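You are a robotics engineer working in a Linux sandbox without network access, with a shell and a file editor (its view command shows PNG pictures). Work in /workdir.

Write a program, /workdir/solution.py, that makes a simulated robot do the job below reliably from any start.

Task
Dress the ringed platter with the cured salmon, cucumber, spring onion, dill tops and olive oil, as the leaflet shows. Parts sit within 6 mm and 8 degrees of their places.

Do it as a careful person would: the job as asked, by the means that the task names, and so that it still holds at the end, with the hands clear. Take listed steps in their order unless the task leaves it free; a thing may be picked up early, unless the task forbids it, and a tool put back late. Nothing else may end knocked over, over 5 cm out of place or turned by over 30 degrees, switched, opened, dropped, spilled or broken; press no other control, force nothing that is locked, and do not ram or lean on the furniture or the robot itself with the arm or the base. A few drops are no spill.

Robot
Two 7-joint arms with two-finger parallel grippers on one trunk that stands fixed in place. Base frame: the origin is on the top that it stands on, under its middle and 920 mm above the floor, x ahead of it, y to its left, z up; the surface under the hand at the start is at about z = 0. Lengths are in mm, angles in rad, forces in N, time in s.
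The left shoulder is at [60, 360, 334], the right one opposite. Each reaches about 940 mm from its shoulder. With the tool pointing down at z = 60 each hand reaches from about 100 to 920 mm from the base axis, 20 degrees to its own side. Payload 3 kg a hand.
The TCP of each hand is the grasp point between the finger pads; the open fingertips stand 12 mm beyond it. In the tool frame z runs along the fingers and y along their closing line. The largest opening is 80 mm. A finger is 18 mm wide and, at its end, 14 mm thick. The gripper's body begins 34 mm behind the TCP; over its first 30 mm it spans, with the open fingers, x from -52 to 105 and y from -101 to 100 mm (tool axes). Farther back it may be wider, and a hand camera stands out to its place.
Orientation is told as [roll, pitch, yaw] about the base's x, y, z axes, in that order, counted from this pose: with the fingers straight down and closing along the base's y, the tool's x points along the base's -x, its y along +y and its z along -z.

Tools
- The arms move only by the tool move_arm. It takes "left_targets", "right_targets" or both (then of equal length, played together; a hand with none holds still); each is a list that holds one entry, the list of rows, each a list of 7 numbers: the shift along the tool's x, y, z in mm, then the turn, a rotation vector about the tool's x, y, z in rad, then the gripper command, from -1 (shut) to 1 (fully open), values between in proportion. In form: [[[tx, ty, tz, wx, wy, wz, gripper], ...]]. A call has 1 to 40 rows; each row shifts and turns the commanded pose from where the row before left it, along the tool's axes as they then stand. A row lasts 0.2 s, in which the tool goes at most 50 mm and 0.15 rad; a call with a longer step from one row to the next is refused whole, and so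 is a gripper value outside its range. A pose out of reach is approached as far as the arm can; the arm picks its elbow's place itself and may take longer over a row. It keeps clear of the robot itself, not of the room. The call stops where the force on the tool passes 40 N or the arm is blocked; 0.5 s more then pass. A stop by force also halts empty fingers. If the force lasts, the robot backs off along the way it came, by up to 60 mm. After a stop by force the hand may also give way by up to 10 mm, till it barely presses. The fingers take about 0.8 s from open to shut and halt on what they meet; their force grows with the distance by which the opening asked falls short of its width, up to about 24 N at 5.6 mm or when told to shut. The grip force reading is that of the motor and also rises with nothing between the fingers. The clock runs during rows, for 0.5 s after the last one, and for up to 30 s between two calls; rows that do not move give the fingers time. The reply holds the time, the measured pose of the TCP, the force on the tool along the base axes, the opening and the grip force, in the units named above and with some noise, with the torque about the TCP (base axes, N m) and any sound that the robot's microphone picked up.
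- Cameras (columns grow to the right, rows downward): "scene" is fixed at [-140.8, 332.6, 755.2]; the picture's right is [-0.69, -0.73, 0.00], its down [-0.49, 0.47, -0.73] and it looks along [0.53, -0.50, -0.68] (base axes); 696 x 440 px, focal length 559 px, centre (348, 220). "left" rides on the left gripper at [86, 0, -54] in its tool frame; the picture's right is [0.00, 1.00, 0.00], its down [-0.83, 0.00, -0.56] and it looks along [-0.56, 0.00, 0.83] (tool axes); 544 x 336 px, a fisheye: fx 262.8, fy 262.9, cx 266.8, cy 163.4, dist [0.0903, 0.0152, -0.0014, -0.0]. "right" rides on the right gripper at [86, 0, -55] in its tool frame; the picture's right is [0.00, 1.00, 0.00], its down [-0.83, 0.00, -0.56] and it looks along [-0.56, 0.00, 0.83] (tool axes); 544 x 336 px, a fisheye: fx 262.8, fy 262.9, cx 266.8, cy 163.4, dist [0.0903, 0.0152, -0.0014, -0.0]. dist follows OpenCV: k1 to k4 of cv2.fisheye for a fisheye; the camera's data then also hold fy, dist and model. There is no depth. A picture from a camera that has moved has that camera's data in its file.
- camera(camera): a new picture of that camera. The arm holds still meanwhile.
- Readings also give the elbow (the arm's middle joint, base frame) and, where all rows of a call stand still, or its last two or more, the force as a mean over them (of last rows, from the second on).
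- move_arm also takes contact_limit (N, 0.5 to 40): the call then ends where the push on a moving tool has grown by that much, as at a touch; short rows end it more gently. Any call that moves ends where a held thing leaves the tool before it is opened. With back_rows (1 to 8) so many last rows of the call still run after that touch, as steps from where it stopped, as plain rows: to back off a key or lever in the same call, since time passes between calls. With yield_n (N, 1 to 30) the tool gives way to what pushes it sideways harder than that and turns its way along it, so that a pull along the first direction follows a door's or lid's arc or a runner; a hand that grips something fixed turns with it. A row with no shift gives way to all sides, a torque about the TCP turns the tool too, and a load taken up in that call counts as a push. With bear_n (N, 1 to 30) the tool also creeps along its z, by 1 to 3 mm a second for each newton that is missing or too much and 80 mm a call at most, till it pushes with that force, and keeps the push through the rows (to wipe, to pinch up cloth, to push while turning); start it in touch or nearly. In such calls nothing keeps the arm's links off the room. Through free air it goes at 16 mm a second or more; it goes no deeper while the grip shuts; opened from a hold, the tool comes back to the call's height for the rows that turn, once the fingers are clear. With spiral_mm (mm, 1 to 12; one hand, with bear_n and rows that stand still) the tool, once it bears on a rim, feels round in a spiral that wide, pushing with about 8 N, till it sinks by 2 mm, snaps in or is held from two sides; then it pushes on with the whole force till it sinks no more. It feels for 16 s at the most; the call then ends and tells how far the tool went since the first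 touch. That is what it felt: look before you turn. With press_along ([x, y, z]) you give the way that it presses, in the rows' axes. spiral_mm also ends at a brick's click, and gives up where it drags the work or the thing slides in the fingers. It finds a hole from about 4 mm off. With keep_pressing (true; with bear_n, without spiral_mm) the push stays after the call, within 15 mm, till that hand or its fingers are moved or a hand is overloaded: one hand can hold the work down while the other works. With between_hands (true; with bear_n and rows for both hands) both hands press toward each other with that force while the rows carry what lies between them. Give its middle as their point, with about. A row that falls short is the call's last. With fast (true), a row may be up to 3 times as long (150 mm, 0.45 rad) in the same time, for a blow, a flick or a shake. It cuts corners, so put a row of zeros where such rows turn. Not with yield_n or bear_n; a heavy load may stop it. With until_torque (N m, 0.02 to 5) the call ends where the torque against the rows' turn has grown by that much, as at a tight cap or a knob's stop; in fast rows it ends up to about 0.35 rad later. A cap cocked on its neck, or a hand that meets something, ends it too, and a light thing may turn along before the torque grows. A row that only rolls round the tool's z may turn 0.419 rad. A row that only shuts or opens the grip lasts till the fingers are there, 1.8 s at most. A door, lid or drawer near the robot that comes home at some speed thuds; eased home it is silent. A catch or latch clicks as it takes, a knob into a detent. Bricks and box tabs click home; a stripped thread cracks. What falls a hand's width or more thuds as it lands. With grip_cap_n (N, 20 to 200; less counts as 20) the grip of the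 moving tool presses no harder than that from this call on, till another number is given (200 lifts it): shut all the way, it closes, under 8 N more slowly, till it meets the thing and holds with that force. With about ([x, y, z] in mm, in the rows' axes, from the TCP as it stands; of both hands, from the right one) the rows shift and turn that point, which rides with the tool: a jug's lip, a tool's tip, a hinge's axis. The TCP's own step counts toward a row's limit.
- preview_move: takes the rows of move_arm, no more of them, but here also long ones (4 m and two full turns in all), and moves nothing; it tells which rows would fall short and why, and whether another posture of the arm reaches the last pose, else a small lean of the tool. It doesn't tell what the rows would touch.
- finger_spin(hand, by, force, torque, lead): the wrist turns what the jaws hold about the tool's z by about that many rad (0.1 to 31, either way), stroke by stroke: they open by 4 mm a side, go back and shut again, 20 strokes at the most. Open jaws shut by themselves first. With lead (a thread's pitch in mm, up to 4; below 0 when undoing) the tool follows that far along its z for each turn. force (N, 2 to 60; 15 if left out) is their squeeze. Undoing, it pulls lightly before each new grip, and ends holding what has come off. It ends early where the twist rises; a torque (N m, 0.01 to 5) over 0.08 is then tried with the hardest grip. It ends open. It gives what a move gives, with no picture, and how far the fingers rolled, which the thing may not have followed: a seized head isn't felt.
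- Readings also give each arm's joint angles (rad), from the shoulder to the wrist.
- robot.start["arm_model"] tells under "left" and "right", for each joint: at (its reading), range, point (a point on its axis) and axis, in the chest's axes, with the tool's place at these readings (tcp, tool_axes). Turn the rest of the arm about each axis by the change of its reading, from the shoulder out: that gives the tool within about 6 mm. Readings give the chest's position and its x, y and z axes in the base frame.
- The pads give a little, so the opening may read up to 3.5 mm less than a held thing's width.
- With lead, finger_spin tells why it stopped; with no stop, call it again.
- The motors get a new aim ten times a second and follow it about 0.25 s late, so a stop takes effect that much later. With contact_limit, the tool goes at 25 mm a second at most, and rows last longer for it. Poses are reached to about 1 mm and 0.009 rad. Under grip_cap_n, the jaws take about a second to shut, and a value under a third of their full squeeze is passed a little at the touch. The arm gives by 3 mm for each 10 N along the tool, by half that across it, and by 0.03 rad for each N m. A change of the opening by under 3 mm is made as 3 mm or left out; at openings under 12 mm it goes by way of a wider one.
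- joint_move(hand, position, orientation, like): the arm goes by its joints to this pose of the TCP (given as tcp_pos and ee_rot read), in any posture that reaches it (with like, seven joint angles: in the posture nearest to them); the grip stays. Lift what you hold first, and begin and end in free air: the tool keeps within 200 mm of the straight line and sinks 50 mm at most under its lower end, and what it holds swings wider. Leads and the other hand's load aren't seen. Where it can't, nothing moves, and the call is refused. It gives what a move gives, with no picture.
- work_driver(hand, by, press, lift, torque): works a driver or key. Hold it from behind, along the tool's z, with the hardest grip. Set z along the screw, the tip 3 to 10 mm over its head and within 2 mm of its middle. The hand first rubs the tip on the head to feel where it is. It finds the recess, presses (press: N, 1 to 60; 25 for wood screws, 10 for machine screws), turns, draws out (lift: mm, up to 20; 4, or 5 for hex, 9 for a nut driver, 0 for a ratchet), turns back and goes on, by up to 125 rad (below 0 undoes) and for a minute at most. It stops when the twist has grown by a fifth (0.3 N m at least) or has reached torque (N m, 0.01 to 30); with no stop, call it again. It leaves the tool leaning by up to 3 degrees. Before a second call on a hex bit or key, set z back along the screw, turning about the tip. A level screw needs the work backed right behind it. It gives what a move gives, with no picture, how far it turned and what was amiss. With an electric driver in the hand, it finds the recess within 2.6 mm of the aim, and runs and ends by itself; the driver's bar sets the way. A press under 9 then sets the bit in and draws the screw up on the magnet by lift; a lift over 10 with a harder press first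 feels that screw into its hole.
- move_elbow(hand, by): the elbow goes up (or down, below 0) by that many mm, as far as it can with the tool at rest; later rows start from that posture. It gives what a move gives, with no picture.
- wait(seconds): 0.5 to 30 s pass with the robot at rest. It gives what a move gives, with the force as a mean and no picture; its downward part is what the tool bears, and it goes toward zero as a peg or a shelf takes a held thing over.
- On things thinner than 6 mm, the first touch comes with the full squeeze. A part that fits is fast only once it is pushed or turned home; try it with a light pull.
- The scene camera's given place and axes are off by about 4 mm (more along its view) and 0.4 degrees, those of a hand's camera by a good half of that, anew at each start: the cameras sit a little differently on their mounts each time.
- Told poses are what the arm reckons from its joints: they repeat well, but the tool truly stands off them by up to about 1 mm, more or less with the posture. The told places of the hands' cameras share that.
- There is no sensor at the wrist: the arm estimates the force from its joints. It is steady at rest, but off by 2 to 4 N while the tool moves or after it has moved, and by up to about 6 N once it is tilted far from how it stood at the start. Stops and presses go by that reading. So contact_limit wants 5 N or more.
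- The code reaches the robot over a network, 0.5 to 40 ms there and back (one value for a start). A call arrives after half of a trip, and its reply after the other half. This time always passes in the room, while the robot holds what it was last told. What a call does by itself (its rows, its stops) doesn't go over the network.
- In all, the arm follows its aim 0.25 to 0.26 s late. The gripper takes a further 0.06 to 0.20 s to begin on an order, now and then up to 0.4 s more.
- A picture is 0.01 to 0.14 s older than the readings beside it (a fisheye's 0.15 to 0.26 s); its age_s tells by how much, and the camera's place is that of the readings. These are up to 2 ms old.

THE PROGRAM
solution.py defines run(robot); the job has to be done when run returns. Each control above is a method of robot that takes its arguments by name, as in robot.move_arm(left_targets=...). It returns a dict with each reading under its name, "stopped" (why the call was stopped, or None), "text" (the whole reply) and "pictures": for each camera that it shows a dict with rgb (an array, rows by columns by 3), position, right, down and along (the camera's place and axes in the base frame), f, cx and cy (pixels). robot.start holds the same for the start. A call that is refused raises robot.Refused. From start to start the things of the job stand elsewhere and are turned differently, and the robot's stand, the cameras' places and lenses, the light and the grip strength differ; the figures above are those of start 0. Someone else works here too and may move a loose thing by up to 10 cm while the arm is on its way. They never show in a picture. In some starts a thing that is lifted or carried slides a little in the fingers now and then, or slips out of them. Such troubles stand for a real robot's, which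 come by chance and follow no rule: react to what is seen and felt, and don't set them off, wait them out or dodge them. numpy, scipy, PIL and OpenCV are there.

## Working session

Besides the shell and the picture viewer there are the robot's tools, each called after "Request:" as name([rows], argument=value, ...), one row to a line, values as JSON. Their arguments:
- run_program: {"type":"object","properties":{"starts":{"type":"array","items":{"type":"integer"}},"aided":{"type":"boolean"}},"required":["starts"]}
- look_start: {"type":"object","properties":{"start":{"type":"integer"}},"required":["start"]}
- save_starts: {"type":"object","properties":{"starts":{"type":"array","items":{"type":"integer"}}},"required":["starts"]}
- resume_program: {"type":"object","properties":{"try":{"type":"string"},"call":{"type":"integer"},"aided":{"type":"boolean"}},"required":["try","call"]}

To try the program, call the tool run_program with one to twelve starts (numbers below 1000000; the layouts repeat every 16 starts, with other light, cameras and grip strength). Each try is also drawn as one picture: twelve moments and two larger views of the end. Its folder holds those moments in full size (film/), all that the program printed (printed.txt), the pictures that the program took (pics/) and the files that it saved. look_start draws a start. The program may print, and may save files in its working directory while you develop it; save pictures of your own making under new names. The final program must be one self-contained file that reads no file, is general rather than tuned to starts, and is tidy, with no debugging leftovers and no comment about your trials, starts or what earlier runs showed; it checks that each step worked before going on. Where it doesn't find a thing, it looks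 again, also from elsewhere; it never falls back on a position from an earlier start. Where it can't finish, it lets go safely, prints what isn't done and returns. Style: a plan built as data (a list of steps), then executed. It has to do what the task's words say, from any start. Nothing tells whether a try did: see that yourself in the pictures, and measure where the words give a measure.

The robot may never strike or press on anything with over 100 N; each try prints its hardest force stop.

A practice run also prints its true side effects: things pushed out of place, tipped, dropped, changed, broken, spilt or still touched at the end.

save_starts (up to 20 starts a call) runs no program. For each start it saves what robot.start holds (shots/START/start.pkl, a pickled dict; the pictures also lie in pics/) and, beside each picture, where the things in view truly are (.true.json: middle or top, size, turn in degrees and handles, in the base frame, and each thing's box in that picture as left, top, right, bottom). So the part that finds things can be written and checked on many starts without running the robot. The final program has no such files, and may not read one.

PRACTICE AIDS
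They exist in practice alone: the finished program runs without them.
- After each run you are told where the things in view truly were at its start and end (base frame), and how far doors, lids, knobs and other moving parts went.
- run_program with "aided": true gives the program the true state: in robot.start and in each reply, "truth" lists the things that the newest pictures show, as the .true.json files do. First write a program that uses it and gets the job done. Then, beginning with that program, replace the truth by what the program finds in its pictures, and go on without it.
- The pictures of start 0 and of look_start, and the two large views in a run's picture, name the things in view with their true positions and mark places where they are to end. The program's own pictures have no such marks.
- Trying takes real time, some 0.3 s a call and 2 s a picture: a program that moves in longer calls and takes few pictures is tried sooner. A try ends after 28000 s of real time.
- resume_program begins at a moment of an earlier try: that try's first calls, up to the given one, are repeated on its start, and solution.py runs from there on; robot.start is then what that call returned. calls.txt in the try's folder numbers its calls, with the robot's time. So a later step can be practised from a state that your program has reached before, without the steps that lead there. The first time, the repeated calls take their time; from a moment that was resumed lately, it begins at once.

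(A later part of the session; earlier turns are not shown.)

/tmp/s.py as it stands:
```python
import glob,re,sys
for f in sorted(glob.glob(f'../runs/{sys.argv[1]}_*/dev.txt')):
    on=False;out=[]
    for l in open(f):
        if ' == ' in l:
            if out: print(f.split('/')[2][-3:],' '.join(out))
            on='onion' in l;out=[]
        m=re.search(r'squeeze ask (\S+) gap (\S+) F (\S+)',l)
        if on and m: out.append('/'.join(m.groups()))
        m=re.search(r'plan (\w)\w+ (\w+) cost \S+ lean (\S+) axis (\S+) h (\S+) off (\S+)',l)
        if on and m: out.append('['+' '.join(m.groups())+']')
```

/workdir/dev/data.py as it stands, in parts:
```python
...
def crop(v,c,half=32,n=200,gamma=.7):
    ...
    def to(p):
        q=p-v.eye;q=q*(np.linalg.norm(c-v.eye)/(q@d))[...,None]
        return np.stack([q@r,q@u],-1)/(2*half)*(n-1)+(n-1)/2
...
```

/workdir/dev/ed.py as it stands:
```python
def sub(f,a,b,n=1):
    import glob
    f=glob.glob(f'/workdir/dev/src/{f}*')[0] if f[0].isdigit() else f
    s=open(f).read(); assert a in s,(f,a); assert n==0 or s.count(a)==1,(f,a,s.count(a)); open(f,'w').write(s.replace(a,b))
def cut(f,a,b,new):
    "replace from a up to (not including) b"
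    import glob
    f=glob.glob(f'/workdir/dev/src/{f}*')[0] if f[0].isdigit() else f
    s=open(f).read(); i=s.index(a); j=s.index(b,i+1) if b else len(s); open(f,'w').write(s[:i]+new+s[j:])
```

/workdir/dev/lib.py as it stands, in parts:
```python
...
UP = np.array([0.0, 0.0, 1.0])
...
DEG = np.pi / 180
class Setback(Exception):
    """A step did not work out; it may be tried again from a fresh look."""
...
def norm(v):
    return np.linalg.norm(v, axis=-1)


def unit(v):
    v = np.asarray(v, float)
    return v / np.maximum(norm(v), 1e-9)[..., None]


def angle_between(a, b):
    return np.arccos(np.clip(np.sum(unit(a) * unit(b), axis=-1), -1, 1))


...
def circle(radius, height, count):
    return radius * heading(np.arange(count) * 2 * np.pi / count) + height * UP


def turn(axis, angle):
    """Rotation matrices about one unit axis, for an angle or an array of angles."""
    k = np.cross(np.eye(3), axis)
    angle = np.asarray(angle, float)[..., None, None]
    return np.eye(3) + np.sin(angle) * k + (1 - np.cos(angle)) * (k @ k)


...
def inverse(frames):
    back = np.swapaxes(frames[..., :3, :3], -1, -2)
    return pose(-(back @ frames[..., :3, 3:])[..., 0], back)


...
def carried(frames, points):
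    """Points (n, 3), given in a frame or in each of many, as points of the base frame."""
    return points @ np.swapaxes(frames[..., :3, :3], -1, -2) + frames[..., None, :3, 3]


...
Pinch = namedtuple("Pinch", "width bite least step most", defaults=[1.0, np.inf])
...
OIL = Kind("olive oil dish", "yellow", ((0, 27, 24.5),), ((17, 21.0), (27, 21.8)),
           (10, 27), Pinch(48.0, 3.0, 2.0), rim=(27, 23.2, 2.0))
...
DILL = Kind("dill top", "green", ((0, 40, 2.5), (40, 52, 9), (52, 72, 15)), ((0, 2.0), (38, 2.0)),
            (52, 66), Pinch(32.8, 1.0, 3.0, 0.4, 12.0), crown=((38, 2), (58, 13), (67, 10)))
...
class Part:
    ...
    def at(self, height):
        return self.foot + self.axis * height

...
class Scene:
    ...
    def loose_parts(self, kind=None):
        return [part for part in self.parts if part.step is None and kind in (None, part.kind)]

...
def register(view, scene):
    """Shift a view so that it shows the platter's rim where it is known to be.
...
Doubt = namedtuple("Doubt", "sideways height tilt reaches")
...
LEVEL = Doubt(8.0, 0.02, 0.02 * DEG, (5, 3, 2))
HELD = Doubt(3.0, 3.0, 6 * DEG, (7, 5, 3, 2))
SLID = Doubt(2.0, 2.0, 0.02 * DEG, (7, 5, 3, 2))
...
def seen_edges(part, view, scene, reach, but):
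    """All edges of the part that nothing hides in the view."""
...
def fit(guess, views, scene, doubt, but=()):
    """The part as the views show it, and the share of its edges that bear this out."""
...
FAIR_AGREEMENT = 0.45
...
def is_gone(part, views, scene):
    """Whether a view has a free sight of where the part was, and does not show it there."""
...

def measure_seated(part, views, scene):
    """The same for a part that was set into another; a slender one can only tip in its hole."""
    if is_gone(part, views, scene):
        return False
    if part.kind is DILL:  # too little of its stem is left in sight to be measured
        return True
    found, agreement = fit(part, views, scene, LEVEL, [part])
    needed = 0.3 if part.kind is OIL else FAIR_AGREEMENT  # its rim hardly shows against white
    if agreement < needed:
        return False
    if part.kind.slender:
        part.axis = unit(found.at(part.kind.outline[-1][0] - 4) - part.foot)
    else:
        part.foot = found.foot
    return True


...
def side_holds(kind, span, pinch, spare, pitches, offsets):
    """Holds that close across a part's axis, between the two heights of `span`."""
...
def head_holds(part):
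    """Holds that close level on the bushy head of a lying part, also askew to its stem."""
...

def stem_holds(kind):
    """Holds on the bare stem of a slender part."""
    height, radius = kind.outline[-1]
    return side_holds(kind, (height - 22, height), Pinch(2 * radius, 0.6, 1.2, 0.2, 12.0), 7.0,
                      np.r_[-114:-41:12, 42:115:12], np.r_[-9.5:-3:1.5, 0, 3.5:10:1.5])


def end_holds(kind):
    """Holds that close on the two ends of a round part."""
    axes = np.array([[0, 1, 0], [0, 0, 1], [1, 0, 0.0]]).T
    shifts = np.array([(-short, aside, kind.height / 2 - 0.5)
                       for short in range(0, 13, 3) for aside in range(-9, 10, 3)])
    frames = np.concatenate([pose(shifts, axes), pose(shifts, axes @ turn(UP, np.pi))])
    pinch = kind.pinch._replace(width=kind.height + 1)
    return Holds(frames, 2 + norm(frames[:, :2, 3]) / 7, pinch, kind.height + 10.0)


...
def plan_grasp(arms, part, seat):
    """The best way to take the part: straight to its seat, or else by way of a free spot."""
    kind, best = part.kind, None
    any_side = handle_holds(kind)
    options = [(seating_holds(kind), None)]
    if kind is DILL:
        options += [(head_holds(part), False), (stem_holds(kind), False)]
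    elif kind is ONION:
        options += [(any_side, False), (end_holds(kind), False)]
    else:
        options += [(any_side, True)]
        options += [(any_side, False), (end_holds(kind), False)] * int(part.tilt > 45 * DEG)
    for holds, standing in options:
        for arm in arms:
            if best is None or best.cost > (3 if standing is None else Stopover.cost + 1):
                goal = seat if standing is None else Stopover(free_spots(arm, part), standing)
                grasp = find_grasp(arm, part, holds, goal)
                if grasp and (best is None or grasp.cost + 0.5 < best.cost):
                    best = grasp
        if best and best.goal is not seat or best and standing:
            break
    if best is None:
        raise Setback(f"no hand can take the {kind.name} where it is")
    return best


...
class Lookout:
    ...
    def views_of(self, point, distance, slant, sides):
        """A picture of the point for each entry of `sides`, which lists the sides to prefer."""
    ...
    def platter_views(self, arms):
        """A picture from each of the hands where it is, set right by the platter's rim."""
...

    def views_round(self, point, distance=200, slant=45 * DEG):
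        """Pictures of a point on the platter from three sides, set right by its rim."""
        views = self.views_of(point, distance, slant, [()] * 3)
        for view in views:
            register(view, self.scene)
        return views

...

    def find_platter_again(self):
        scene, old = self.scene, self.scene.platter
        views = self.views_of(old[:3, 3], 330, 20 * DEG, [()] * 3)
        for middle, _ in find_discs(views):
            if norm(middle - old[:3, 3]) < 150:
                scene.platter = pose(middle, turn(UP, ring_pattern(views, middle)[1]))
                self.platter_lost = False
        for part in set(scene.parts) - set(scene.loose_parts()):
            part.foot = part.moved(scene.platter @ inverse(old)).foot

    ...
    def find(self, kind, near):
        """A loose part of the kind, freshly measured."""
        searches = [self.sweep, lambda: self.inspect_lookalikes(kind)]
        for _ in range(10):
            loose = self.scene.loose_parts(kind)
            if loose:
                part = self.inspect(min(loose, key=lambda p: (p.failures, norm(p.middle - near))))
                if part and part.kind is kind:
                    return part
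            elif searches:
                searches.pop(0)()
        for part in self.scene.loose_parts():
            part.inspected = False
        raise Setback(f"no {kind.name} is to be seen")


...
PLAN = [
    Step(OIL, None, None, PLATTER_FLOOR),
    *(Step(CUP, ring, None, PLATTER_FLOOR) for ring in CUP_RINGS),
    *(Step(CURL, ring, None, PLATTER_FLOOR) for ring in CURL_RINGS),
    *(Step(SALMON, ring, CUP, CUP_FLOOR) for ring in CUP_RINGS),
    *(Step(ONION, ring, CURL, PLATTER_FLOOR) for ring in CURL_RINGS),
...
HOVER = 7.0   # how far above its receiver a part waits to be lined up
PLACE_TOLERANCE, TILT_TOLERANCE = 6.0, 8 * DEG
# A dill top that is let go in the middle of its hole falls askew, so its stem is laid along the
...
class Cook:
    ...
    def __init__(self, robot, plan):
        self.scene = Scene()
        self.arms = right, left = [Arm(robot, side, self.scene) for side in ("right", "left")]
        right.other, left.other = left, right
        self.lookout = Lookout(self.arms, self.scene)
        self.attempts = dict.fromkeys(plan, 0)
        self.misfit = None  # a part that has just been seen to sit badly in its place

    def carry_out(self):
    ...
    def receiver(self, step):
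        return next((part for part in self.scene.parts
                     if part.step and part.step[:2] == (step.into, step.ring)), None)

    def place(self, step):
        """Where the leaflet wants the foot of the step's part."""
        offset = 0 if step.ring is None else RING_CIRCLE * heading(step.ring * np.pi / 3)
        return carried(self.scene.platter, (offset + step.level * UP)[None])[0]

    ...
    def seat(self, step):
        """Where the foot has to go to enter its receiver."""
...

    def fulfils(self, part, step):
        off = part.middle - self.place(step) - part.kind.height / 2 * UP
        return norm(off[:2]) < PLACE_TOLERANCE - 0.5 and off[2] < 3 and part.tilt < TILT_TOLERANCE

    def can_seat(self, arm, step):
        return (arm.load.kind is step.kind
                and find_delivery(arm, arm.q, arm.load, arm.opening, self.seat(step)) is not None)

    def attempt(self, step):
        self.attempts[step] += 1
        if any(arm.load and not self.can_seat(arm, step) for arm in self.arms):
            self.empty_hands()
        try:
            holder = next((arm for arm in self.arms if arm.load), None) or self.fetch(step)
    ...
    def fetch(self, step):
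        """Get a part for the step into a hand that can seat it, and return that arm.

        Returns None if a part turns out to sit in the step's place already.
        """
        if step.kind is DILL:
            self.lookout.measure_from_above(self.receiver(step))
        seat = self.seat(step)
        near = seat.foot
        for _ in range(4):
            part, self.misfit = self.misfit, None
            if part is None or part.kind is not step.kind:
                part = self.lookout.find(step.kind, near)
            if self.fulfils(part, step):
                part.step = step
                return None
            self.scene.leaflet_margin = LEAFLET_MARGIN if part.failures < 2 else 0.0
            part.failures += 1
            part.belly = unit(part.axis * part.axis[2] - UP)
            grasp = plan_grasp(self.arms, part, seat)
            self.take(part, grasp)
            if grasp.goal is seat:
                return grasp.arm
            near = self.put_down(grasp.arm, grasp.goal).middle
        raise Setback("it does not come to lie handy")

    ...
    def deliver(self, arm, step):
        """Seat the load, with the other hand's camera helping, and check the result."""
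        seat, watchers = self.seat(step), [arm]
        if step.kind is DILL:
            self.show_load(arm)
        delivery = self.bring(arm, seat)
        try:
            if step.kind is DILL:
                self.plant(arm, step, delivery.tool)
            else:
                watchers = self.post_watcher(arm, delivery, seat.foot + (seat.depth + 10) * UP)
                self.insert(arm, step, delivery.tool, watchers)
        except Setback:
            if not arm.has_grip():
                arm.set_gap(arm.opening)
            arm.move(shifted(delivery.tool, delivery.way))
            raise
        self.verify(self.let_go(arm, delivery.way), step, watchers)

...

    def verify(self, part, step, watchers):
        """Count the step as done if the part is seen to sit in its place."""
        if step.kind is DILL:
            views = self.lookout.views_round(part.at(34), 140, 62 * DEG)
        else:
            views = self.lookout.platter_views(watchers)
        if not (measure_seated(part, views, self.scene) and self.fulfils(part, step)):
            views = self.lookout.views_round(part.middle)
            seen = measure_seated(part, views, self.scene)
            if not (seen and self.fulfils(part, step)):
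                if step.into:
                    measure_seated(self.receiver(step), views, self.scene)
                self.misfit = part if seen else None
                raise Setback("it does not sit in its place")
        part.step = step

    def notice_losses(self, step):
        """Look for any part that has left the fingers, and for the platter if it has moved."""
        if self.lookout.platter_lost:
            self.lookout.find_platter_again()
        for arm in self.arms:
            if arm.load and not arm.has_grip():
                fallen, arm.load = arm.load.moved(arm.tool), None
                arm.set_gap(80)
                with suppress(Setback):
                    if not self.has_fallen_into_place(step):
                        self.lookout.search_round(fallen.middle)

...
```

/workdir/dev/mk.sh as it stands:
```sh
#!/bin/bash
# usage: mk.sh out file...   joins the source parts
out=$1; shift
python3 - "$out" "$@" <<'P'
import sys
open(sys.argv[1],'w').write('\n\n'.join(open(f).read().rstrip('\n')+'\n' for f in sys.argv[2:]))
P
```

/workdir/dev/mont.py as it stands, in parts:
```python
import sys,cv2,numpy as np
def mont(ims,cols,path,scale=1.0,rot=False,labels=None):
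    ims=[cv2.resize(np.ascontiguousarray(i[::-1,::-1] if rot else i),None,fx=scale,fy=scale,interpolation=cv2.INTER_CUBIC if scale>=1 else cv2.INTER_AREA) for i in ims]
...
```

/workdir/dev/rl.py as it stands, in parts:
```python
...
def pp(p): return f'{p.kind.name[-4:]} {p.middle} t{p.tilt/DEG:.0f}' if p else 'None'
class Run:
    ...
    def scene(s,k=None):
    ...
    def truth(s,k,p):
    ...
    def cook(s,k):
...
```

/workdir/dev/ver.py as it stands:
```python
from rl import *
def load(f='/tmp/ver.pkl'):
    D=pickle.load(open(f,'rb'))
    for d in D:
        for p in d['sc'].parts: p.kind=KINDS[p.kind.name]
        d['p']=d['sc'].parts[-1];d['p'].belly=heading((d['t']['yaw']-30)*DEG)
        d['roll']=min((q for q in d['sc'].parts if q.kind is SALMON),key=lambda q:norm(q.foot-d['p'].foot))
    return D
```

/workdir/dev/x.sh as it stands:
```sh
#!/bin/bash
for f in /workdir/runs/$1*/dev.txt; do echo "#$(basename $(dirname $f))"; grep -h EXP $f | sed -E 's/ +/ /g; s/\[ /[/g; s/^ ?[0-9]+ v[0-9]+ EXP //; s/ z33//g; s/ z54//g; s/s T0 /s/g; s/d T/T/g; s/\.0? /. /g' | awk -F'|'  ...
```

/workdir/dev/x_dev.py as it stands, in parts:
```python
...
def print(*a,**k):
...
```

```bash
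cd /workdir/dev; ls -la /tmp/ver.pkl; cat t61.py; cat rl.py; cat > t66.py <<'E'
from ver import *
D=load(sys.argv[1] if len(sys.argv)>1 else '/tmp/ver.pkl')
rows=[]
for d in D:
    p=d['p'];sc=d['sc'];F=np.array([p.belly,np.cross(UP,p.belly)]);o=[]
    for db in (LEVEL._replace(reaches=(7,5,3,2)),):
      for vs in (d['vs'][:3],d['vs'][3:]):
        f,a=fit(p,vs,sc,db,[p]);o+=[F@(f.at(34)-p.foot),'%.1f'%(angle_between(f.at(34)-p.foot,UP)/DEG),'a%.2f'%a,[len(seen_edges(f,v,sc,2,[p]).points) for v in vs],'|']
    rows.append((d['t']['tilt'],d['name'][4:],d['k'],*o))
for x in sorted(rows,key=lambda x:x[0]): print(*x)
E
OMP_NUM_THREADS=1 python3 t66.py
```

```text
-rw-r--r-- 1 agent agent 290014309 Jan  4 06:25 /tmp/ver.pkl
import sys
from rl import *
D=[]
for b in sys.argv[2:]:
  for d in sorted(glob.glob(f'/workdir/runs/{b}_start*/')):
    name=d.split('/')[-2];r=Run(name)
    K=[k for k,e in enumerate(r.L) if 'verify' in e['tag'] and e['step']>=13 and 'verify' not in r.L[k-1]['tag']]
    for k in K:
        sc=r.scene(k);p=sc.parts[-1];vs=[r.view(k+i) for i in range(6)];E=[register(v,sc) for v in vs]
        t=next(x for x in (r.truth(k+i,p) for i in range(6)) if x)
        roll=min((q for q in sc.parts if q.kind is SALMON),key=lambda q:norm(q.foot-p.foot))
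        ts=next(x for x in (r.truth(k+i,roll) for i in range(6)) if x)
        D.append(dict(name=name[:3]+'_'+name[-3:],k=k,sc=sc,vs=vs,t=t,ts=ts,E=E))
pickle.dump(D,open(sys.argv[1],'wb'))
print(np.mean([[e is None for e in d['E']] for d in D],0))
"load the log of a dev run"
import pickle,glob,numpy as np,cv2,lib
from lib import *
from data import crop,overlay,compare
from mont import mont
np.set_printoptions(precision=1,suppress=True,linewidth=200)
KINDS={k.name:k for k in (OIL,CUP,CURL,SALMON,ONION,DILL)}
def cooked(r): return r and Part(KINDS[r[0]],r[1],r[2],step=None if r[3] is None else PLAN[r[3]])
def pp(p): return f'{p.kind.name[-4:]} {p.middle} t{p.tilt/DEG:.0f}' if p else 'None'
class Run:
    def __init__(s,name):
        s.dir=sorted(glob.glob(f'/workdir/runs/*{name}' if '_' in str(name) else f'/workdir/runs/*_start{name}'))[-1]
        s.L,s.sc,s.cal=pickle.load(open(s.dir+'/log.pkl','rb'));s.lens={}
        for f in sorted(glob.glob(s.dir+'/log_*.pkl')): s.L+=pickle.load(open(f,'rb'))
    def view(s,k):
        e=s.L[k];p=dict(e['picture'],rgb=cv2.imdecode(e['picture']['rgb'],1))
        if e['side'] not in s.lens:
            l=s.lens[e['side']]=Lens(p);l.correction,l.white=s.cal[e['side']]
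        return View(p,s.lens[e['side']],e['tool'],e['gap'],e['bodies'])
    def scene(s,k=None):
        d=dict(s.sc);d['parts']=[cooked(r) for r in (d['parts'] if k is None else s.L[k]['parts'])]
        return Scene(**{k:v for k,v in d.items() if k in Scene.__dataclass_fields__})
    def where(s,tag): return [k for k,e in enumerate(s.L) if tag in e['tag']]
    def truth(s,k,p):
        T=[t for t in s.L[k]['truth'] if t['name'][-4:]==p.kind.name[-4:] and norm(p.middle-t['centre'])<30]
        return min(T,key=lambda t:norm(p.middle-t['centre'])) if T else None
    def cook(s,k):
        "a Cook on a kinematic stand-in, in the state of view k"
        import sim
        n=int(s.dir.split('start')[-1]);rb=sim.Fake(n);rb.note=print;e=s.L[k]
        Arm.has_grip=lambda s:True;c=Cook(rb,PLAN);cols=c.scene.columns;vars(c.scene).update(vars(s.scene(k)));c.scene.columns=cols
        for a in c.arms:
            d=e['arms'][a.side];rb.d[a.side+'_finger_gap']=d['gap'];a.read(rb.put(a.side,d['q']));a.load=cooked(d['load']);a.opening=d['opening'];a.asked_gap=min(d['gap'],80)
        return cTraceback (most recent call last):
  File "/workdir/dev/t66.py", line 2, in <module>
    D=load(sys.argv[1] if len(sys.argv)>1 else '/tmp/ver.pkl')
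                              ^^^
NameError: name 'sys' is not defined. Did you forget to import 'sys'?
```

```bash
cd /workdir/dev; sed -i '1a import sys' t66.py; OMP_NUM_THREADS=1 python3 t66.py
```

```text
1 163 190 [-0.5 -0.3] 1.0 a0.00 [3, 7, 3] | [-1.1  0.4] 2.0 a0.85 [4, 0, 8] |
1 164 183 [ 1.2 -0.6] 2.2 a0.85 [9, 5, 7] | [-0.4 -0.7] 1.4 a0.81 [1, 8, 10] |
1 172 218 [-0.7 -0.4] 1.3 a0.00 [5, 8, 3] | [-1.3  0.8] 2.6 a0.68 [6, 0, 10] |
1 173 175 [-1.4 -0.2] 2.3 a0.74 [7, 7, 8] | [-0.5 -0.3] 1.0 a0.00 [0, 0, 8] |
1 174 215 [-1.2 -0.7] 2.3 a0.63 [8, 9, 9] | [-1.7 -0.9] 3.3 a0.53 [9, 5, 10] |
2 166 177 [-0.9  1.7] 3.3 a0.53 [8, 7, 8] | [-0.4  0.6] 1.2 a0.87 [0, 6, 9] |
2 166 196 [ 0.5 -0.7] 1.6 a0.82 [7, 7, 7] | [ 0.1 -0.6] 1.0 a0.82 [5, 8, 4] |
2 166 215 [-0.4 -0.3] 0.9 a0.00 [0, 6, 3] | [0.7 0.1] 1.2 a0.66 [0, 7, 7] |
2 168 177 [ 0.8 -1.7] 3.1 a0.82 [5, 0, 9] | [-0.4 -0.6] 1.2 a0.00 [0, 0, 9] |
2 168 200 [-0.3 -0.4] 0.8 a0.00 [4, 8, 0] | [-3.   0.3] 5.1 a0.68 [10, 0, 8] |
2 168 219 [-3.7  3.2] 8.2 a0.58 [8, 7, 7] | [-2.7  1.6] 5.4 a0.89 [6, 7, 0] |
2 170 242 [-1.1 -0.8] 2.3 a0.75 [5, 5, 6] | [-1.1 -1.2] 2.6 a0.82 [5, 5, 3] |
2 171 211 [-0.5 -0.8] 1.6 a0.78 [9, 9, 8] | [-0.3  0.4] 0.7 a0.78 [3, 0, 10] |
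3 169 246 [ 1.2 -0.7] 2.3 a0.72 [4, 9, 8] | [ 1.5 -0.1] 2.6 a0.66 [9, 0, 10] |
3 171 234 [-1.9  0.5] 3.4 a0.86 [4, 5, 4] | [-0.4 -0.1] 0.7 a0.00 [0, 5, 5] |
4 163 209 [-0.4 -0.8] 1.5 a0.77 [9, 9, 8] | [-0.6 -0.6] 1.5 a0.83 [10, 9, 0] |
4 169 223 [0.1 0.9] 1.5 a0.81 [9, 4, 9] | [-1.   0.7] 2.0 a0.64 [0, 8, 10] |
4 172 237 [-0.6  1.5] 2.8 a0.89 [9, 0, 4] | [-0.6  1.8] 3.2 a0.79 [10, 9, 0] |
4 174 196 [-3.8  0.6] 6.4 a0.51 [4, 0, 8] | [-0.5 -0.1] 0.9 a0.00 [0, 0, 9] |
4 183 228 [-0.4 -0.3] 0.9 a0.00 [0, 7, 0] | [-0.4 -0.3] 0.9 a0.00 [4, 0, 7] |
5 165 176 [-0.5  0. ] 0.8 a0.70 [7, 7, 7] | [-0.3 -0.1] 0.6 a0.00 [0, 0, 7] |
5 169 265 [-3.4  2.8] 7.4 a0.82 [4, 6, 6] | [-3.2  2.9] 7.2 a0.61 [0, 7, 7] |
5 170 219 [-0.4 -0.3] 0.8 a0.00 [4, 9, 0] | [-0.2  0.8] 1.5 a0.58 [7, 0, 10] |
5 173 194 [-0.7 -0.3] 1.2 a0.00 [3, 6, 0] | [-0.7 -0.3] 1.2 a0.00 [3, 0, 7] |
5 173 213 [-0.   0.3] 0.5 a0.71 [5, 5, 5] | [-0.2 -0.1] 0.4 a0.89 [5, 5, 3] |
6 172 199 [-0.3 -4.9] 8.2 a0.82 [7, 4, 7] | [-0.5 -5. ] 8.4 a0.74 [2, 5, 7] |
6 183 185 [-3.3  1.7] 6.2 a0.77 [6, 4, 7] | [-0.5 -0.4] 1.1 a0.00 [0, 0, 8] |
7 163 171 [1.2 0.1] 2.0 a0.82 [9, 4, 9] | [ 0.7 -0.4] 1.4 a0.89 [10, 0, 9] |
7 164 229 [-3.7  1.8] 6.9 a0.71 [5, 7, 0] | [-3.3  1. ] 5.7 a0.57 [6, 7, 4] |
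7 165 207 [-0.5 -0.3] 1.0 a0.00 [0, 6, 0] | [-0.5 -0.3] 1.0 a0.00 [4, 0, 7] |
7 165 227 [-1.2  0.4] 2.1 a0.79 [9, 9, 9] | [-1.7  0.5] 3.0 a0.73 [9, 9, 0] |
7 170 200 [-4.4 -1.4] 7.7 a0.65 [7, 7, 8] | [-0.6 -0.4] 1.2 a0.00 [0, 0, 8] |
8 164 206 [-6.5 -0.6] 10.9 a0.77 [2, 7, 7] | [-6.7 -0.6] 11.2 a0.69 [7, 0, 8] |
8 171 188 [-4.6  0.6] 7.7 a0.70 [6, 8, 8] | [-5.9 -0.2] 9.8 a0.63 [0, 9, 9] |
9 174 257 [-6.2  1.2] 10.6 a0.54 [8, 8, 9] | [-5.1 -1.4] 8.8 a0.77 [2, 9, 4] |
```

```bash
cd /workdir/runs; cat 058_start*/dev.txt | grep "fit measure_seated" | grep rush | python3 -c "
import sys,re,numpy as np
R=[]
for l in sys.stdin:
    m=re.search(r'moved \[([^\]]*)\].*a(\d\.\d+).*?(T\d+)?\s\[',l);v=np.array(m.group(1).split(),float);T=re.search(r'T\d+',l)
    R.append((round(float(np.degrees(np.hypot(*v[:2])/37)),1),m.group(2),T and T.group(0)))
print(sorted(R))"; grep -h -A3 "^.*release" 058_start164/dev.txt | head -20; cat ../dev/s.py; cat ../dev/ed.py
```

```text
[(0.3, '0.78', 'T0'), (0.5, '0.66', 'T0'), (0.5, '0.75', 'T0'), (0.8, '0.57', 'T0'), (0.8, '0.77', 'T0'), (0.8, '0.88', 'T0'), (0.9, '0.81', 'T0'), (0.9, '0.88', 'T0'), (1.0, '0.89', 'T0'), (1.0, '0.92', 'T0'), (1.1, '0.91', 'T0'), (1.4, '0.77', 'T0'), (1.7, '0.88', 'T0'), (1.8, '0.73', 'T0'), (1.8, '0.73', 'T0'), (1.8, '0.79', 'T0'), (1.9, '0.74', 'T0'), (1.9, '0.80', 'T0'), (2.0, '0.70', 'T0'), (2.0, '0.70', 'T0'), (2.2, '0.70', 'T0'), (2.4, '0.78', 'T0'), (2.4, '0.84', 'T0'), (2.4, '0.86', 'T0'), (2.5, '0.88', 'T0'), (2.7, '0.81', 'T0'), (3.0, '0.76', 'T0'), (3.1, '0.71', 'T0'), (3.1, '0.81', 'T0'), (3.2, '0.84', 'T0'), (3.3, '0.74', 'T0'), (3.7, '0.74', 'T0'), (4.1, '0.84', 'T0'), (4.3, '0.69', 'T0'), (5.6, '0.77', 'T0'), (5.7, '0.70', 'T0')]
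  1136 v173 release right side -150 gap 28.6 stem y 0.3 belly -159 spin []
  1156 v176 inspect  top [240.   65.6  16.6] t78 | err [-1.   0.6  2.6] T78 n 16
  1156 v176 plan right Seat cost 3.7 lean 36 axis -42 h 58 off 4 w 32.8
  1164 v177  fit take moved [-0.4 -0.1 -0. ] 0 deg a0.97  top [239.6  65.5  16.6] t78 | err [-1.4  0.5  2.6] T78
--
  1216 v183 release right side 9 gap 28.1 stem y 1.3 belly -178 spin -149
  1261 v189 after d T1 [3.9 0.2] z54 s T0 [-1.2  0.2] z33
  1261 v189 == the dill top on ring 3
  1276 v192  fit measure_seated moved [-0.2  0.4 -0. ] 0 deg a0.51 roll [318.  -61.5  33.6] t0 | err [-2.  -0.5  0.6] T0 [-0.1 -0.2  0.1] [ 0.1  1.2 -0.4]
--
  1354 v196 release right side -120 gap 27.4 stem y -0.3 belly 30 spin []
  1374 v199 inspect  top [238.7  66.5  16.6] t78 | err [1.7 0.5 2.6] T78 n 16
  1374 v199 plan right Seat cost 3.8 lean 48 axis -30 h 61 off 4 w 32.8
  1383 v200  fit take moved [-0.3  0.2 -0. ] 0 deg a0.99  top [238.4  66.8  16.6] t78 | err [1.4 0.8 2.6] T78
--
  1455 v206 release right side 20 gap 30.4 stem y 1.2 belly -179 spin -150
  1494 v212 after d T8 [-1.4  2.5] z54 s T0 [-1.7  1.6] z33
  1494 v212 == the dill top on ring 5
  1505 v215  fit measure_seated moved [-1.6  2.1 -0. ] 0 deg a0.57 roll [ 318.8 -177.6   33.7] t0 | err [-1.2  1.4  0.7] T0 [0.2 0.2 0.6] [-0.1  0.6 -0.7]
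--
"summary of the dill steps of a batch"
import re,glob,sys
for f in sorted(glob.glob(f'/workdir/runs/{sys.argv[1]}*/dev.txt')):
    on=False;out=[];rel=[];low=[]
    for l in open(f):
        l=re.sub(r' +',' ',l).replace('[ ','[').replace(' ]',']')
        if ' == ' in l: on='dill' in l
        if not on: continue
        m=re.search(r'plan (\w)\w+ (\w{4})\w* cost \S+ lean (\S+) axis (\S+)',l)
        if m: out.append(['S' if m[2]=='Seat' else 'o',m[4],'',''])
        m=re.search(r'squeeze ask (\S+) gap (\S+) F (\S+)',l)
        if m:
            out[-1][2]=f'{float(m[2]):.0f}/{float(m[3]):.0f}'
            if float(m[3])>12: out[-1][3]+='H'
        if 'PRINT' in l and 'slipped' in l: out[-1][3]+='SLIP'
        if 'PRINT' in l and 'shifted' in l: out[-1][3]+='sh'
        if 'PRINT' in l and 'missed' in l: out[-1][3]+='miss'
        if 'left the tool' in l and 'STOP' in l: out[-1][3]+='L'
        m=re.search(r'lowered (.*)',l)
        if m: low.append(m[1])
        m=re.search(r'(v\d+) before (.*)',l)
        if m: rel.append(m[1]+' '+out[-1][2]+' '+'|'.join(low[-2:]*(len(sys.argv)>2)+[m[2]]))
        m=re.search(r'release (\w).* spin (-?\d+)',l)
        if m and rel and 'sp' not in rel[-1]: rel[-1]+=f' {m[1]} sp{m[2]}'
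        m=re.search(r'after (.*)',l)
        if m: rel[-1]+=' -> '+m[1].split(' s T')[0]
    print(f.split('/')[-2],' '.join(f'{a}{b}:{c}{d}' for a,b,c,d in out))
    for r in rel: print(' ',r.replace(' z33','').replace('s T0 [','s[').replace(' z54','').replace('d T','T').replace(' [','['))
def sub(f,a,b,n=1):
    import glob
    f=glob.glob(f'/workdir/dev/src/{f}*')[0] if f[0].isdigit() else f
    s=open(f).read(); assert a in s,(f,a); assert n==0 or s.count(a)==1,(f,a,s.count(a)); open(f,'w').write(s.replace(a,b))
def cut(f,a,b,new):
    "replace from a up to (not including) b"
    import glob
    f=glob.glob(f'/workdir/dev/src/{f}*')[0] if f[0].isdigit() else f
    s=open(f).read(); i=s.index(a); j=s.index(b,i+1) if b else len(s); open(f,'w').write(s[:i]+new+s[j:])
```

```bash
cd /workdir/dev; cat > /tmp/e.py <<'E'
from ed import *
cut('54','def measure_seated',None,'''def measure_seated(part, views, scene):
    """The same for a part that was set into another; a slender one can only tip in its hole."""
    found, agreement = fit(part, views, scene, TIPPED if part.kind is DILL else LEVEL, [part])
    if agreement < (0.3 if part.kind is OIL else FAIR_AGREEMENT):  # white hardly shows on white
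        return part.kind is DILL and not is_gone(part, views, scene)  # its stem may be hidden
    if part.kind.slender:
        part.axis = unit(found.at(part.kind.outline[-1][0] - 4) - part.foot)
    else:
        part.foot = found.foot
    return not is_gone(part, views, scene)
''')
sub('52','HELD = Doubt','TIPPED = Doubt(8.0, 0.02, 0.02 * DEG, (7, 5, 3, 2))\nHELD = Doubt')
cut('80','    def views_round','    def find_platter_again','''    def views_round(self, point, distance=200, slant=45 * DEG, sides=((),) * 3):
        """Pictures of a point on the platter from three sides, set right by its rim."""
        views = self.views_of(point, distance, slant, sides)
        for view in views:
            register(view, self.scene)
        return views

    def views_of_seated(self, part):
        """Pictures of a part on the platter; of a dill top, with nothing green behind its stem."""
        if part.kind is not DILL:
            return self.views_round(part.middle)
        outward = unit((part.foot - self.scene.platter[:3, 3]) * [1, 1, 0])
        sides = turn(UP, np.array([0, 140, -140]) * DEG) @ outward
        return self.views_round(part.at(34), 145, 62 * DEG, sides[:, None])

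    def measure_from_above(self, part):
        views = self.views_round(part.at(part.kind.height), 175, 12 * DEG)
        measure_seated(part, views, self.scene)

''')
sub('85','''        self.misfit = None  # a part that has just been seen to sit badly in its place
''','')
cut('85','    def fulfils','    def can_seat','''    def fulfils(self, part, step):
        off = part.middle - self.place(step) - part.kind.height / 2 * UP
        return norm(off[:2]) < PLACE_TOLERANCE and off[2] < 3 and part.tilt < TILT_TOLERANCE

    def occupant(self, step):
        """The loose part that stands in the step's place, freshly measured, or None."""
        for part in self.scene.loose_parts(step.kind):
            if (norm(part.foot - self.place(step)) < 15
                    and measure_seated(part, self.lookout.views_of_seated(part), self.scene)):
                return part
        return None

''')
sub('85','PLACE_TOLERANCE, TILT_TOLERANCE = 6.0, 8 * DEG','PLACE_TOLERANCE, TILT_TOLERANCE = 5.5, 7 * DEG  # those asked for, less the error of measuring')
sub('85','''            part, self.misfit = self.misfit, None
            if part is None or part.kind is not step.kind:
                part = self.lookout.find(step.kind, near)
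''','''            part = self.occupant(step) or self.lookout.find(step.kind, near)
''')
sub('85','''            part.belly = unit(part.axis * part.axis[2] - UP)
''','')
sub('80','''                if part and part.kind is kind:
                    return part
''','''                if part and part.kind is kind:
                    part.belly = unit(part.axis * part.axis[2] - UP)
                    return part
''')
cut('85','    def verify','    def notice_losses','''    def verify(self, part, step, watchers):
        """Count the step as done if the part is seen to sit in its place, at once or close by."""
        if not (watchers and self.is_seen_in_place(part, step, self.lookout.platter_views(watchers))):
            views = self.lookout.views_of_seated(part)
            if not self.is_seen_in_place(part, step, views):
                if step.into:
                    measure_seated(self.receiver(step), views, self.scene)
                raise Setback("it does not sit in its place")
        part.step = step

    def is_seen_in_place(self, part, step, views):
        return measure_seated(part, views, self.scene) and self.fulfils(part, step)

''')
sub('85','seat, watchers = self.seat(step), [arm]','seat, watchers = self.seat(step), []')
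sub('85','''        views = self.lookout.views_round(part.middle)
        if measure_seated(part, views, self.scene) and self.fulfils(part, step):
            self.scene.parts.append(part)''','''        if self.is_seen_in_place(part, step, self.lookout.views_of_seated(part)):
            self.scene.parts.append(part)''')
E
PYTHONPATH=. python3 /tmp/e.py; grep -n "" ../runs/058_start183/dev.txt | sed -n '/v19[0-9] /,$p' | cut -c1-190 | head -60
```

```text
193:  1252 v191 after d T6 [2.1 2. ] z54 s T0 [-1.2  0.6] z33
194:  1252 v191 == the dill top on ring 3
195:  1265 v194  fit measure_seated moved [-1.  -1.7 -0. ] 0 deg a0.64 roll [319.3 -60.9  34.4] t0 | err [-0.7  0.1  1.4] T0 [-0.2  0.6  0.3] [ 0.3 -0.1  1.1]
196:  1283 v197 inspect  top [507.9 171.   41. ] t3 | err [ 1.9  2.  -0. ] T3 n 16
197:  1283 v197 plan right Seat cost 0.1 lean 3 axis 6 h 58 off 0 w 32.8
198:  1296 v198  fit take moved [1.9 3.3 0. ] 0 deg a0.74  top [509.8 174.3  41. ] t3 | err [ 3.8  5.3 -0. ] T3
199:  1303 v198 squeeze ask 31.8 gap 32.0 F 0.0
200:  1305 v198 squeeze ask 31.2 gap 30.9 F 0.1
201:  1307 v198 squeeze ask 30.7 gap 30.9 F 0.0
202:  1308 v198 squeeze ask 30.1 gap 30.2 F 0.3
203:  1311 v198 squeeze ask 29.6 gap 29.9 F 0.1
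204:  1313 v198 squeeze ask 29.0 gap 29.1 F 0.1
205:  1314 v198 squeeze ask 28.4 gap 28.1 F 0.1
206:  1316 v198 squeeze ask 27.9 gap 28.1 F 0.0
207:  1318 v198 squeeze ask 27.3 gap 27.0 F 0.3
208:  1320 v198 squeeze ask 26.8 gap 27.0 F 0.1
209:  1322 v198 squeeze ask 26.2 gap 26.5 F 0.5
210:  1324 v198 squeeze ask 25.6 gap 26.0 F 2.1
211:  1325 v198 squeeze ask 25.2 gap 25.5 F 1.0
212:  1327 v198 squeeze ask 24.8 gap 25.5 F 4.0
213:  1331 v198 move short [-0.8  0.2  0. ] F 3.3
214:  1340 v200  fit measure_load moved [-2.  -1.3  2. ] 5 deg a0.86  top [ 497.5 -121.7  187.7] t5 | err [0.5 2.3 0.7] T6 [-0.3  0.  -0.3] [ 0.2 -0.   0.2]
215:  1346 v200   STOP joint_move ght hand): the held thing left the tool; the commanded pose is n
216:  1348 v201 GONE  top [378.5 -65.  132.5] t3 has_grip
217:  1348 v201   setback in travel the right arm stopped (right hand): the held thing left the tool; the commanded pose is now the measured one
218:  1348 v201   setback in deliver the right arm stopped (right hand): the held thing left the tool; the commanded pose is now the measured one
219:  1348 v201 PRINT the dill top on ring 3: the right arm stopped (right hand): the held thing left the tool; the commanded pose is now the measured one
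220:  1350 v202 GONE  top [378.5 -64.9 132.5] t3 has_grip
221:  1363 v205 GONE  top [319.2 -60.9  54. ] t0 measure_seated
222:  1376 v209 search [378.5 -64.9 132.5] 16  top [343.7 -61.8  34.3] t102
223:  1376 v209 == the dill top on ring 3
224:  1388 v212  fit measure_seated moved [ 0.  -0.5 -0. ] 0 deg a0.60 roll [319.3 -61.4  34.4] t0 | err [-0.7 -0.4  1.4] T0 [-0.3  0.  -0.3] [ 0.2 -0.   0.2]
225:  1401 v215 inspect  top [344.  -61.5  32.4] t105 | err [-3.  -1.5  0.4] T107 n 16
226:  1401 v215   setback in plan_grasp no hand can take the dill top where it is
227:  1401 v215 PRINT the dill top on ring 3: no hand can take the dill top where it is
228:  1401 v215 == the dill top on ring 3
229:  1428 v218  fit measure_seated moved [ 0.2  0.2 -0. ] 0 deg a0.59 roll [319.5 -61.1  34.4] t0 | err [-0.5 -0.1  1.4] T0 [-0.3  0.  -0.3] [ 0.2 -0.   0.2]
230:  1439 v221 inspect  top [598.1 101.6   9. ] t79 | err [ 0.1 -1.4  3. ] T78 n 16
231:  1439 v221 plan right Seat cost 6.0 lean 31 axis -48 h 61 off 4 w 32.8
232:  1446 v222  fit take moved [ 0.5  0.  -0. ] 0 deg a0.97  top [598.6 101.6   9. ] t79 | err [ 0.6 -1.4  3. ] T78
233:  1454 v222 squeeze ask 31.8 gap 31.7 F 0.1
234:  1455 v222 squeeze ask 31.2 gap 30.9 F 1.1
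235:  1462 v222 squeeze ask 30.8 gap 31.2 F 0.3
236:  1464 v222 squeeze ask 30.3 gap 30.7 F 2.6
237:  1478 v224  fit measure_load moved [-0.2 -0.5 -0.1] 1 deg a0.91  top [ 499.7 -120.3  185.7] t1 | err [ 1.7 -2.3  0.7] T2 [ 0.3 -0.3  0. ] [ 0.5 -0.1  1.1]
238:  1488 v225 move short [-1.2  0.1 -0.1] F 1.7
239:  1490 v226 move short [0.2 0.1 0.9] F 1.6
240:  1493 v227 lowered d T0 [-1.2  0.4] z78 s T0 [-4.2  1. ] z33
241:  1495 v228 lowered d T0 [-1.2  0.5] z55 s T0 [-4.2  1. ] z33
242:  1499 v228 move short [0.3 0.5 0.5] F 1.6
243:  1499 v228 before d T1 [1.1 2.1] z55 s T0 [-2.8  2.8] z33
244:  1499 v228 release right side 8 gap 30.7 stem y 1.0 belly -178 spin -8
245:  1512 v228 move short [-0.8 -0.1 -0.9] F 0.0
246:  1544 v234 after d T4 [3.2 2.7] z54 s T0 [-2.8  2.8] z33
247:  1544 v234 == the dill top on ring 5
248:  1555 v237  fit measure_seated moved [-0.1 -0.1 -0. ] 0 deg a0.48 roll [ 318.3 -178.5   33. ] t0 | err [-1.7 -0.5 -0. ] T0 [-0.1  0.6  0.4] [ 0.5 -0.1  1.1]
249:  1568 v240 inspect  top [344.6 -61.4  31.6] t107 | err [-2.4 -1.4 -0.4] T107 n 16
250:  1568 v240   setback in plan_grasp no hand can take the dill top where it is
251:  1568 v240 PRINT the dill top on ring 5: no hand can take the dill top where it is
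252:  1568 v240 == the dill top on ring 5
```

```bash
cd /workdir/runs; for f in 0[3-5]*_start*/dev.txt; do grep -B2 "fit take.* top .* t[0-9] " $f | grep -E "inspect|fit take" | sed -E "s/ +/ /g" | awk -v f=${f%/*} '{printf "%s ", (NR%2==1? f:"") $0; if (NR%2==0) print ""}' ; done | sed -E 's/ top \[[^]]*\]//g; s/ [0-9]+ v[0-9]+//g' | cut -c1-170 | tail -25; cd ../dev; cat t24.py t65.py t58.py
```

```text
033_start52 fit take moved [0. 0. 0.] 0 deg a0.00 t8 | err [ 2.1 -0.6 -1.4] T8 033_start55 inspect t3 | err [ 2.2 0.8 -0. ] T4 n 16  fit take moved [-1.5 2.8 0. ] 0 deg a
033_start55 inspect t1 | err [-3.3 -3.9 -1.5] T8 n 16  fit take moved [0. 0. 0.] 0 deg a0.00 t1 | err [-3.3 -3.9 -1.5] T8 
033_start55 fit take moved [0. 0. 0.] 0 deg a0.00 t9 | err [ 2.7 -1.1 1. ] T8 036_start87 inspect t3 | err [ 2.2 0.6 -0. ] T3 n 16  fit take moved [2.4 4.1 0. ] 0 deg a0.
037_start103 inspect t3 | err [ 1.9 1.9 -0. ] T3 n 16  fit take moved [2. 2.6 0. ] 0 deg a0.69 t3 | err [ 3.9 4.5 -0. ] T3 
053_start135 inspect t3 | err [ 2.3 1.2 -0. ] T3 n 16  fit take moved [2.6 2.8 0. ] 0 deg a0.85 t3 | err [ 4.9 3.9 -0. ] T3 
055_start151 inspect t3 | err [ 2.1 2.3 -0. ] T3 n 16  fit take moved [3.5 3.8 0. ] 0 deg a0.74 t3 | err [ 5.6 6.2 -0. ] T3 
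057_start167 inspect t3 | err [ 2.6 2.3 -0. ] T3 n 16  fit take moved [2.5 2.8 0. ] 0 deg a0.83 t3 | err [ 5.1 5.1 -0. ] T3 
058_start183 inspect t3 | err [ 1.9 2. -0. ] T3 n 16  fit take moved [1.9 3.3 0. ] 0 deg a0.74 t3 | err [ 3.8 5.3 -0. ] T3 
import sys
from rl import *
ims=[];labs=[]
for w in sys.argv[1:]:
    if '_' in w: r=Run(w);continue
    k=int(w);e=r.L[k];v=r.view(k);sc=r.scene(k);err=register(v,sc)
    H=[s for s,a in e['arms'].items() if a['load']]
    if H: a=e['arms'][H[0]];p=cooked(a['load']).moved(a['tool'])
    else: p=sc.parts[-1]
    im,to=crop(v,p.at(34),52,330)
    a,b=to(np.array([p.foot,p.at(72)]));
    for s in np.linspace(0,1,10): cv2.circle(im,tuple((a+s*(b-a)).round().astype(int).tolist()),1,(255,0,255),-1)
    ims.append(im);labs.append(w)
mont(ims,4,'../v/a.png',labels=labs)
import sys
from rl import *
ims=[];labs=[]
for w in sys.argv[1:]:
    if '_' in w: r=Run(w);continue
    ims.append(r.view(int(w)).rgb);labs.append(w)
mont(ims,2,'../v/a.png',labels=labs)
import sys,time
from rl import *
class V:
    def __init__(s,a): s.eye=(a.tool@a.mount)[:3,3]
Arm.look=lambda s:V(s)
r=Run('057_start154')
for k in (211,229,251):
  for dist,sl in((140,62),(150,70),(160,80)):
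    c=r.cook(k);p=c.scene.parts[-1];t=time.time()
    for a in c.arms: a.lens.correction,a.lens.white=r.cal[a.side]
    vs=c.lookout.views_of(p.at(34),dist,sl*DEG,[()]*3)
    print(k,dist,sl,[(round(norm(v.eye-p.at(34))),round(angle_between(v.eye-p.at(34),UP)/DEG),round(np.degrees(np.arctan2(*(v.eye-p.foot)[1::-1])))) for v in vs],round(time.time()-t,1))
```

```bash
cd /workdir/dev; ./mk.sh lib.py src/*.py; cat > t67.py <<'E'
from rl import *
r=Run('058_start183');ims=[]
sc=r.scene(197);p=min(sc.parts,key=lambda q:norm(q.middle-(508,171,41)))
t=r.truth(196,p);print(t,p.foot,p.axis,p.at(58))
for k in (194,195,196,197):
    v=r.view(k);im,to=crop(v,p.at(40),52,420)
    f,a=fit(p,[v],sc,LEVEL,[p]);print(k,f.foot-p.foot,a,v.eye-p.foot)
    for q,c in ((p,(255,0,255)),(f,(0,0,255))):
      for s in to(np.array([q.at(h) for h in range(0,73,8)])): cv2.circle(im,tuple(s.round().astype(int).tolist()),2,c,-1)
    ims.append(im)
print(r.L[197]['tool'])
mont(ims,4,'../v/a.png')
E
OMP_NUM_THREADS=1 python3 t67.py
```

```text
{'name': 'dill top', 'centre': [506.0, 169.0, 41.0], 'size': [30.0, 32.0, 72.0], 'yaw': -94.0, 'tilt': 3, 'foot_top_z': [4.0, 78.0]} [508.5 172.8   5. ] [-0. -0.  1.] [507.5 169.9  63. ]
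194 [ 3.1 -0.1  0. ] 0.9321422848135968 [-93.2   1.1 187.1]
195 [-0.2 -3.  -0. ] 0.8920502563537901 [ 19.6  89.6 186.8]
196 [-1.4 -0.3  0. ] 0.483228183559266 [ 87.7 -36.5 187.1]
197 [1.9 3.3 0. ] 0.7406384431503605 [-28.2 -82.  173.5]
[[ -0.3  -0.9  -0.  507.1]
 [ -0.9   0.3  -0.1 169.2]
 [  0.1   0.   -1.  119. ]
 [  0.    0.    0.    1. ]]
```

View /workdir/v/a.png

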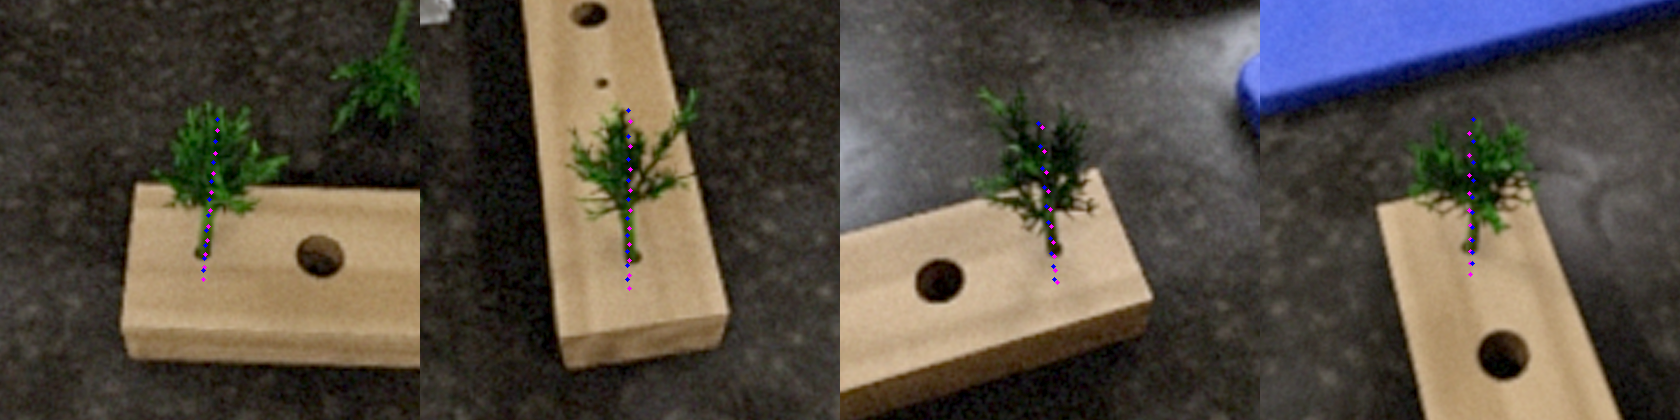

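```bash
cd /workdir/dev; cat > /tmp/e.py <<'E'
from ed import *
cut('70','def stem_holds','def end_holds','''def stem_holds(span):
    """Holds on the bare stem of a dill top."""
    return side_holds(DILL, span, Pinch(4.0, 0.6, 1.2, 0.2, 12.0), 7.0,
                      np.r_[-114:-41:12, 42:115:12], np.r_[-9.5:-3:1.5, 0, 3.5:10:1.5])


''')
sub('70',"options += [(head_holds(part), False), (stem_holds(kind), False)]","options += [(holds, False)\n                    for holds in (head_holds(part), stem_holds((16, 38)), stem_holds((0, 20)))]")
E
PYTHONPATH=. python3 /tmp/e.py; ./mk.sh lib.py src/*.py; cat > t68.py <<'E'
import sys,time
from rl import *
r=Run('058_start183');c=r.cook(215);sc=c.scene
p=min(sc.loose_parts(DILL),key=lambda q:norm(q.middle-(344,-61,32)));print(pp(p),p.foot,p.at(72));p.belly=unit(p.axis*p.axis[2]-UP)
t=time.time()
try:
    g=plan_grasp(c.arms,p,c.seat(PLAN[14]));T=g.approach.tool
    print(g.arm.side,g.cost,T[:3,3],angle_between(T[:3,2],-UP)/DEG,carried(inverse(p.frame),T[None,:3,3]),g.holds.pinch)
except Setback as e: print(e)
print(time.time()-t)
mont([crop(r.view(k),p.middle,70,500)[0] for k in (212,213,214)],3,'../v/a.png')
E
OMP_NUM_THREADS=1 python3 t68.py
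```

```text
 top [344.  -61.5  32.4] t105 [334.8 -28.   42. ] [353.3 -95.   22.9]
no hand can take the dill top where it is
19.843914031982422
```

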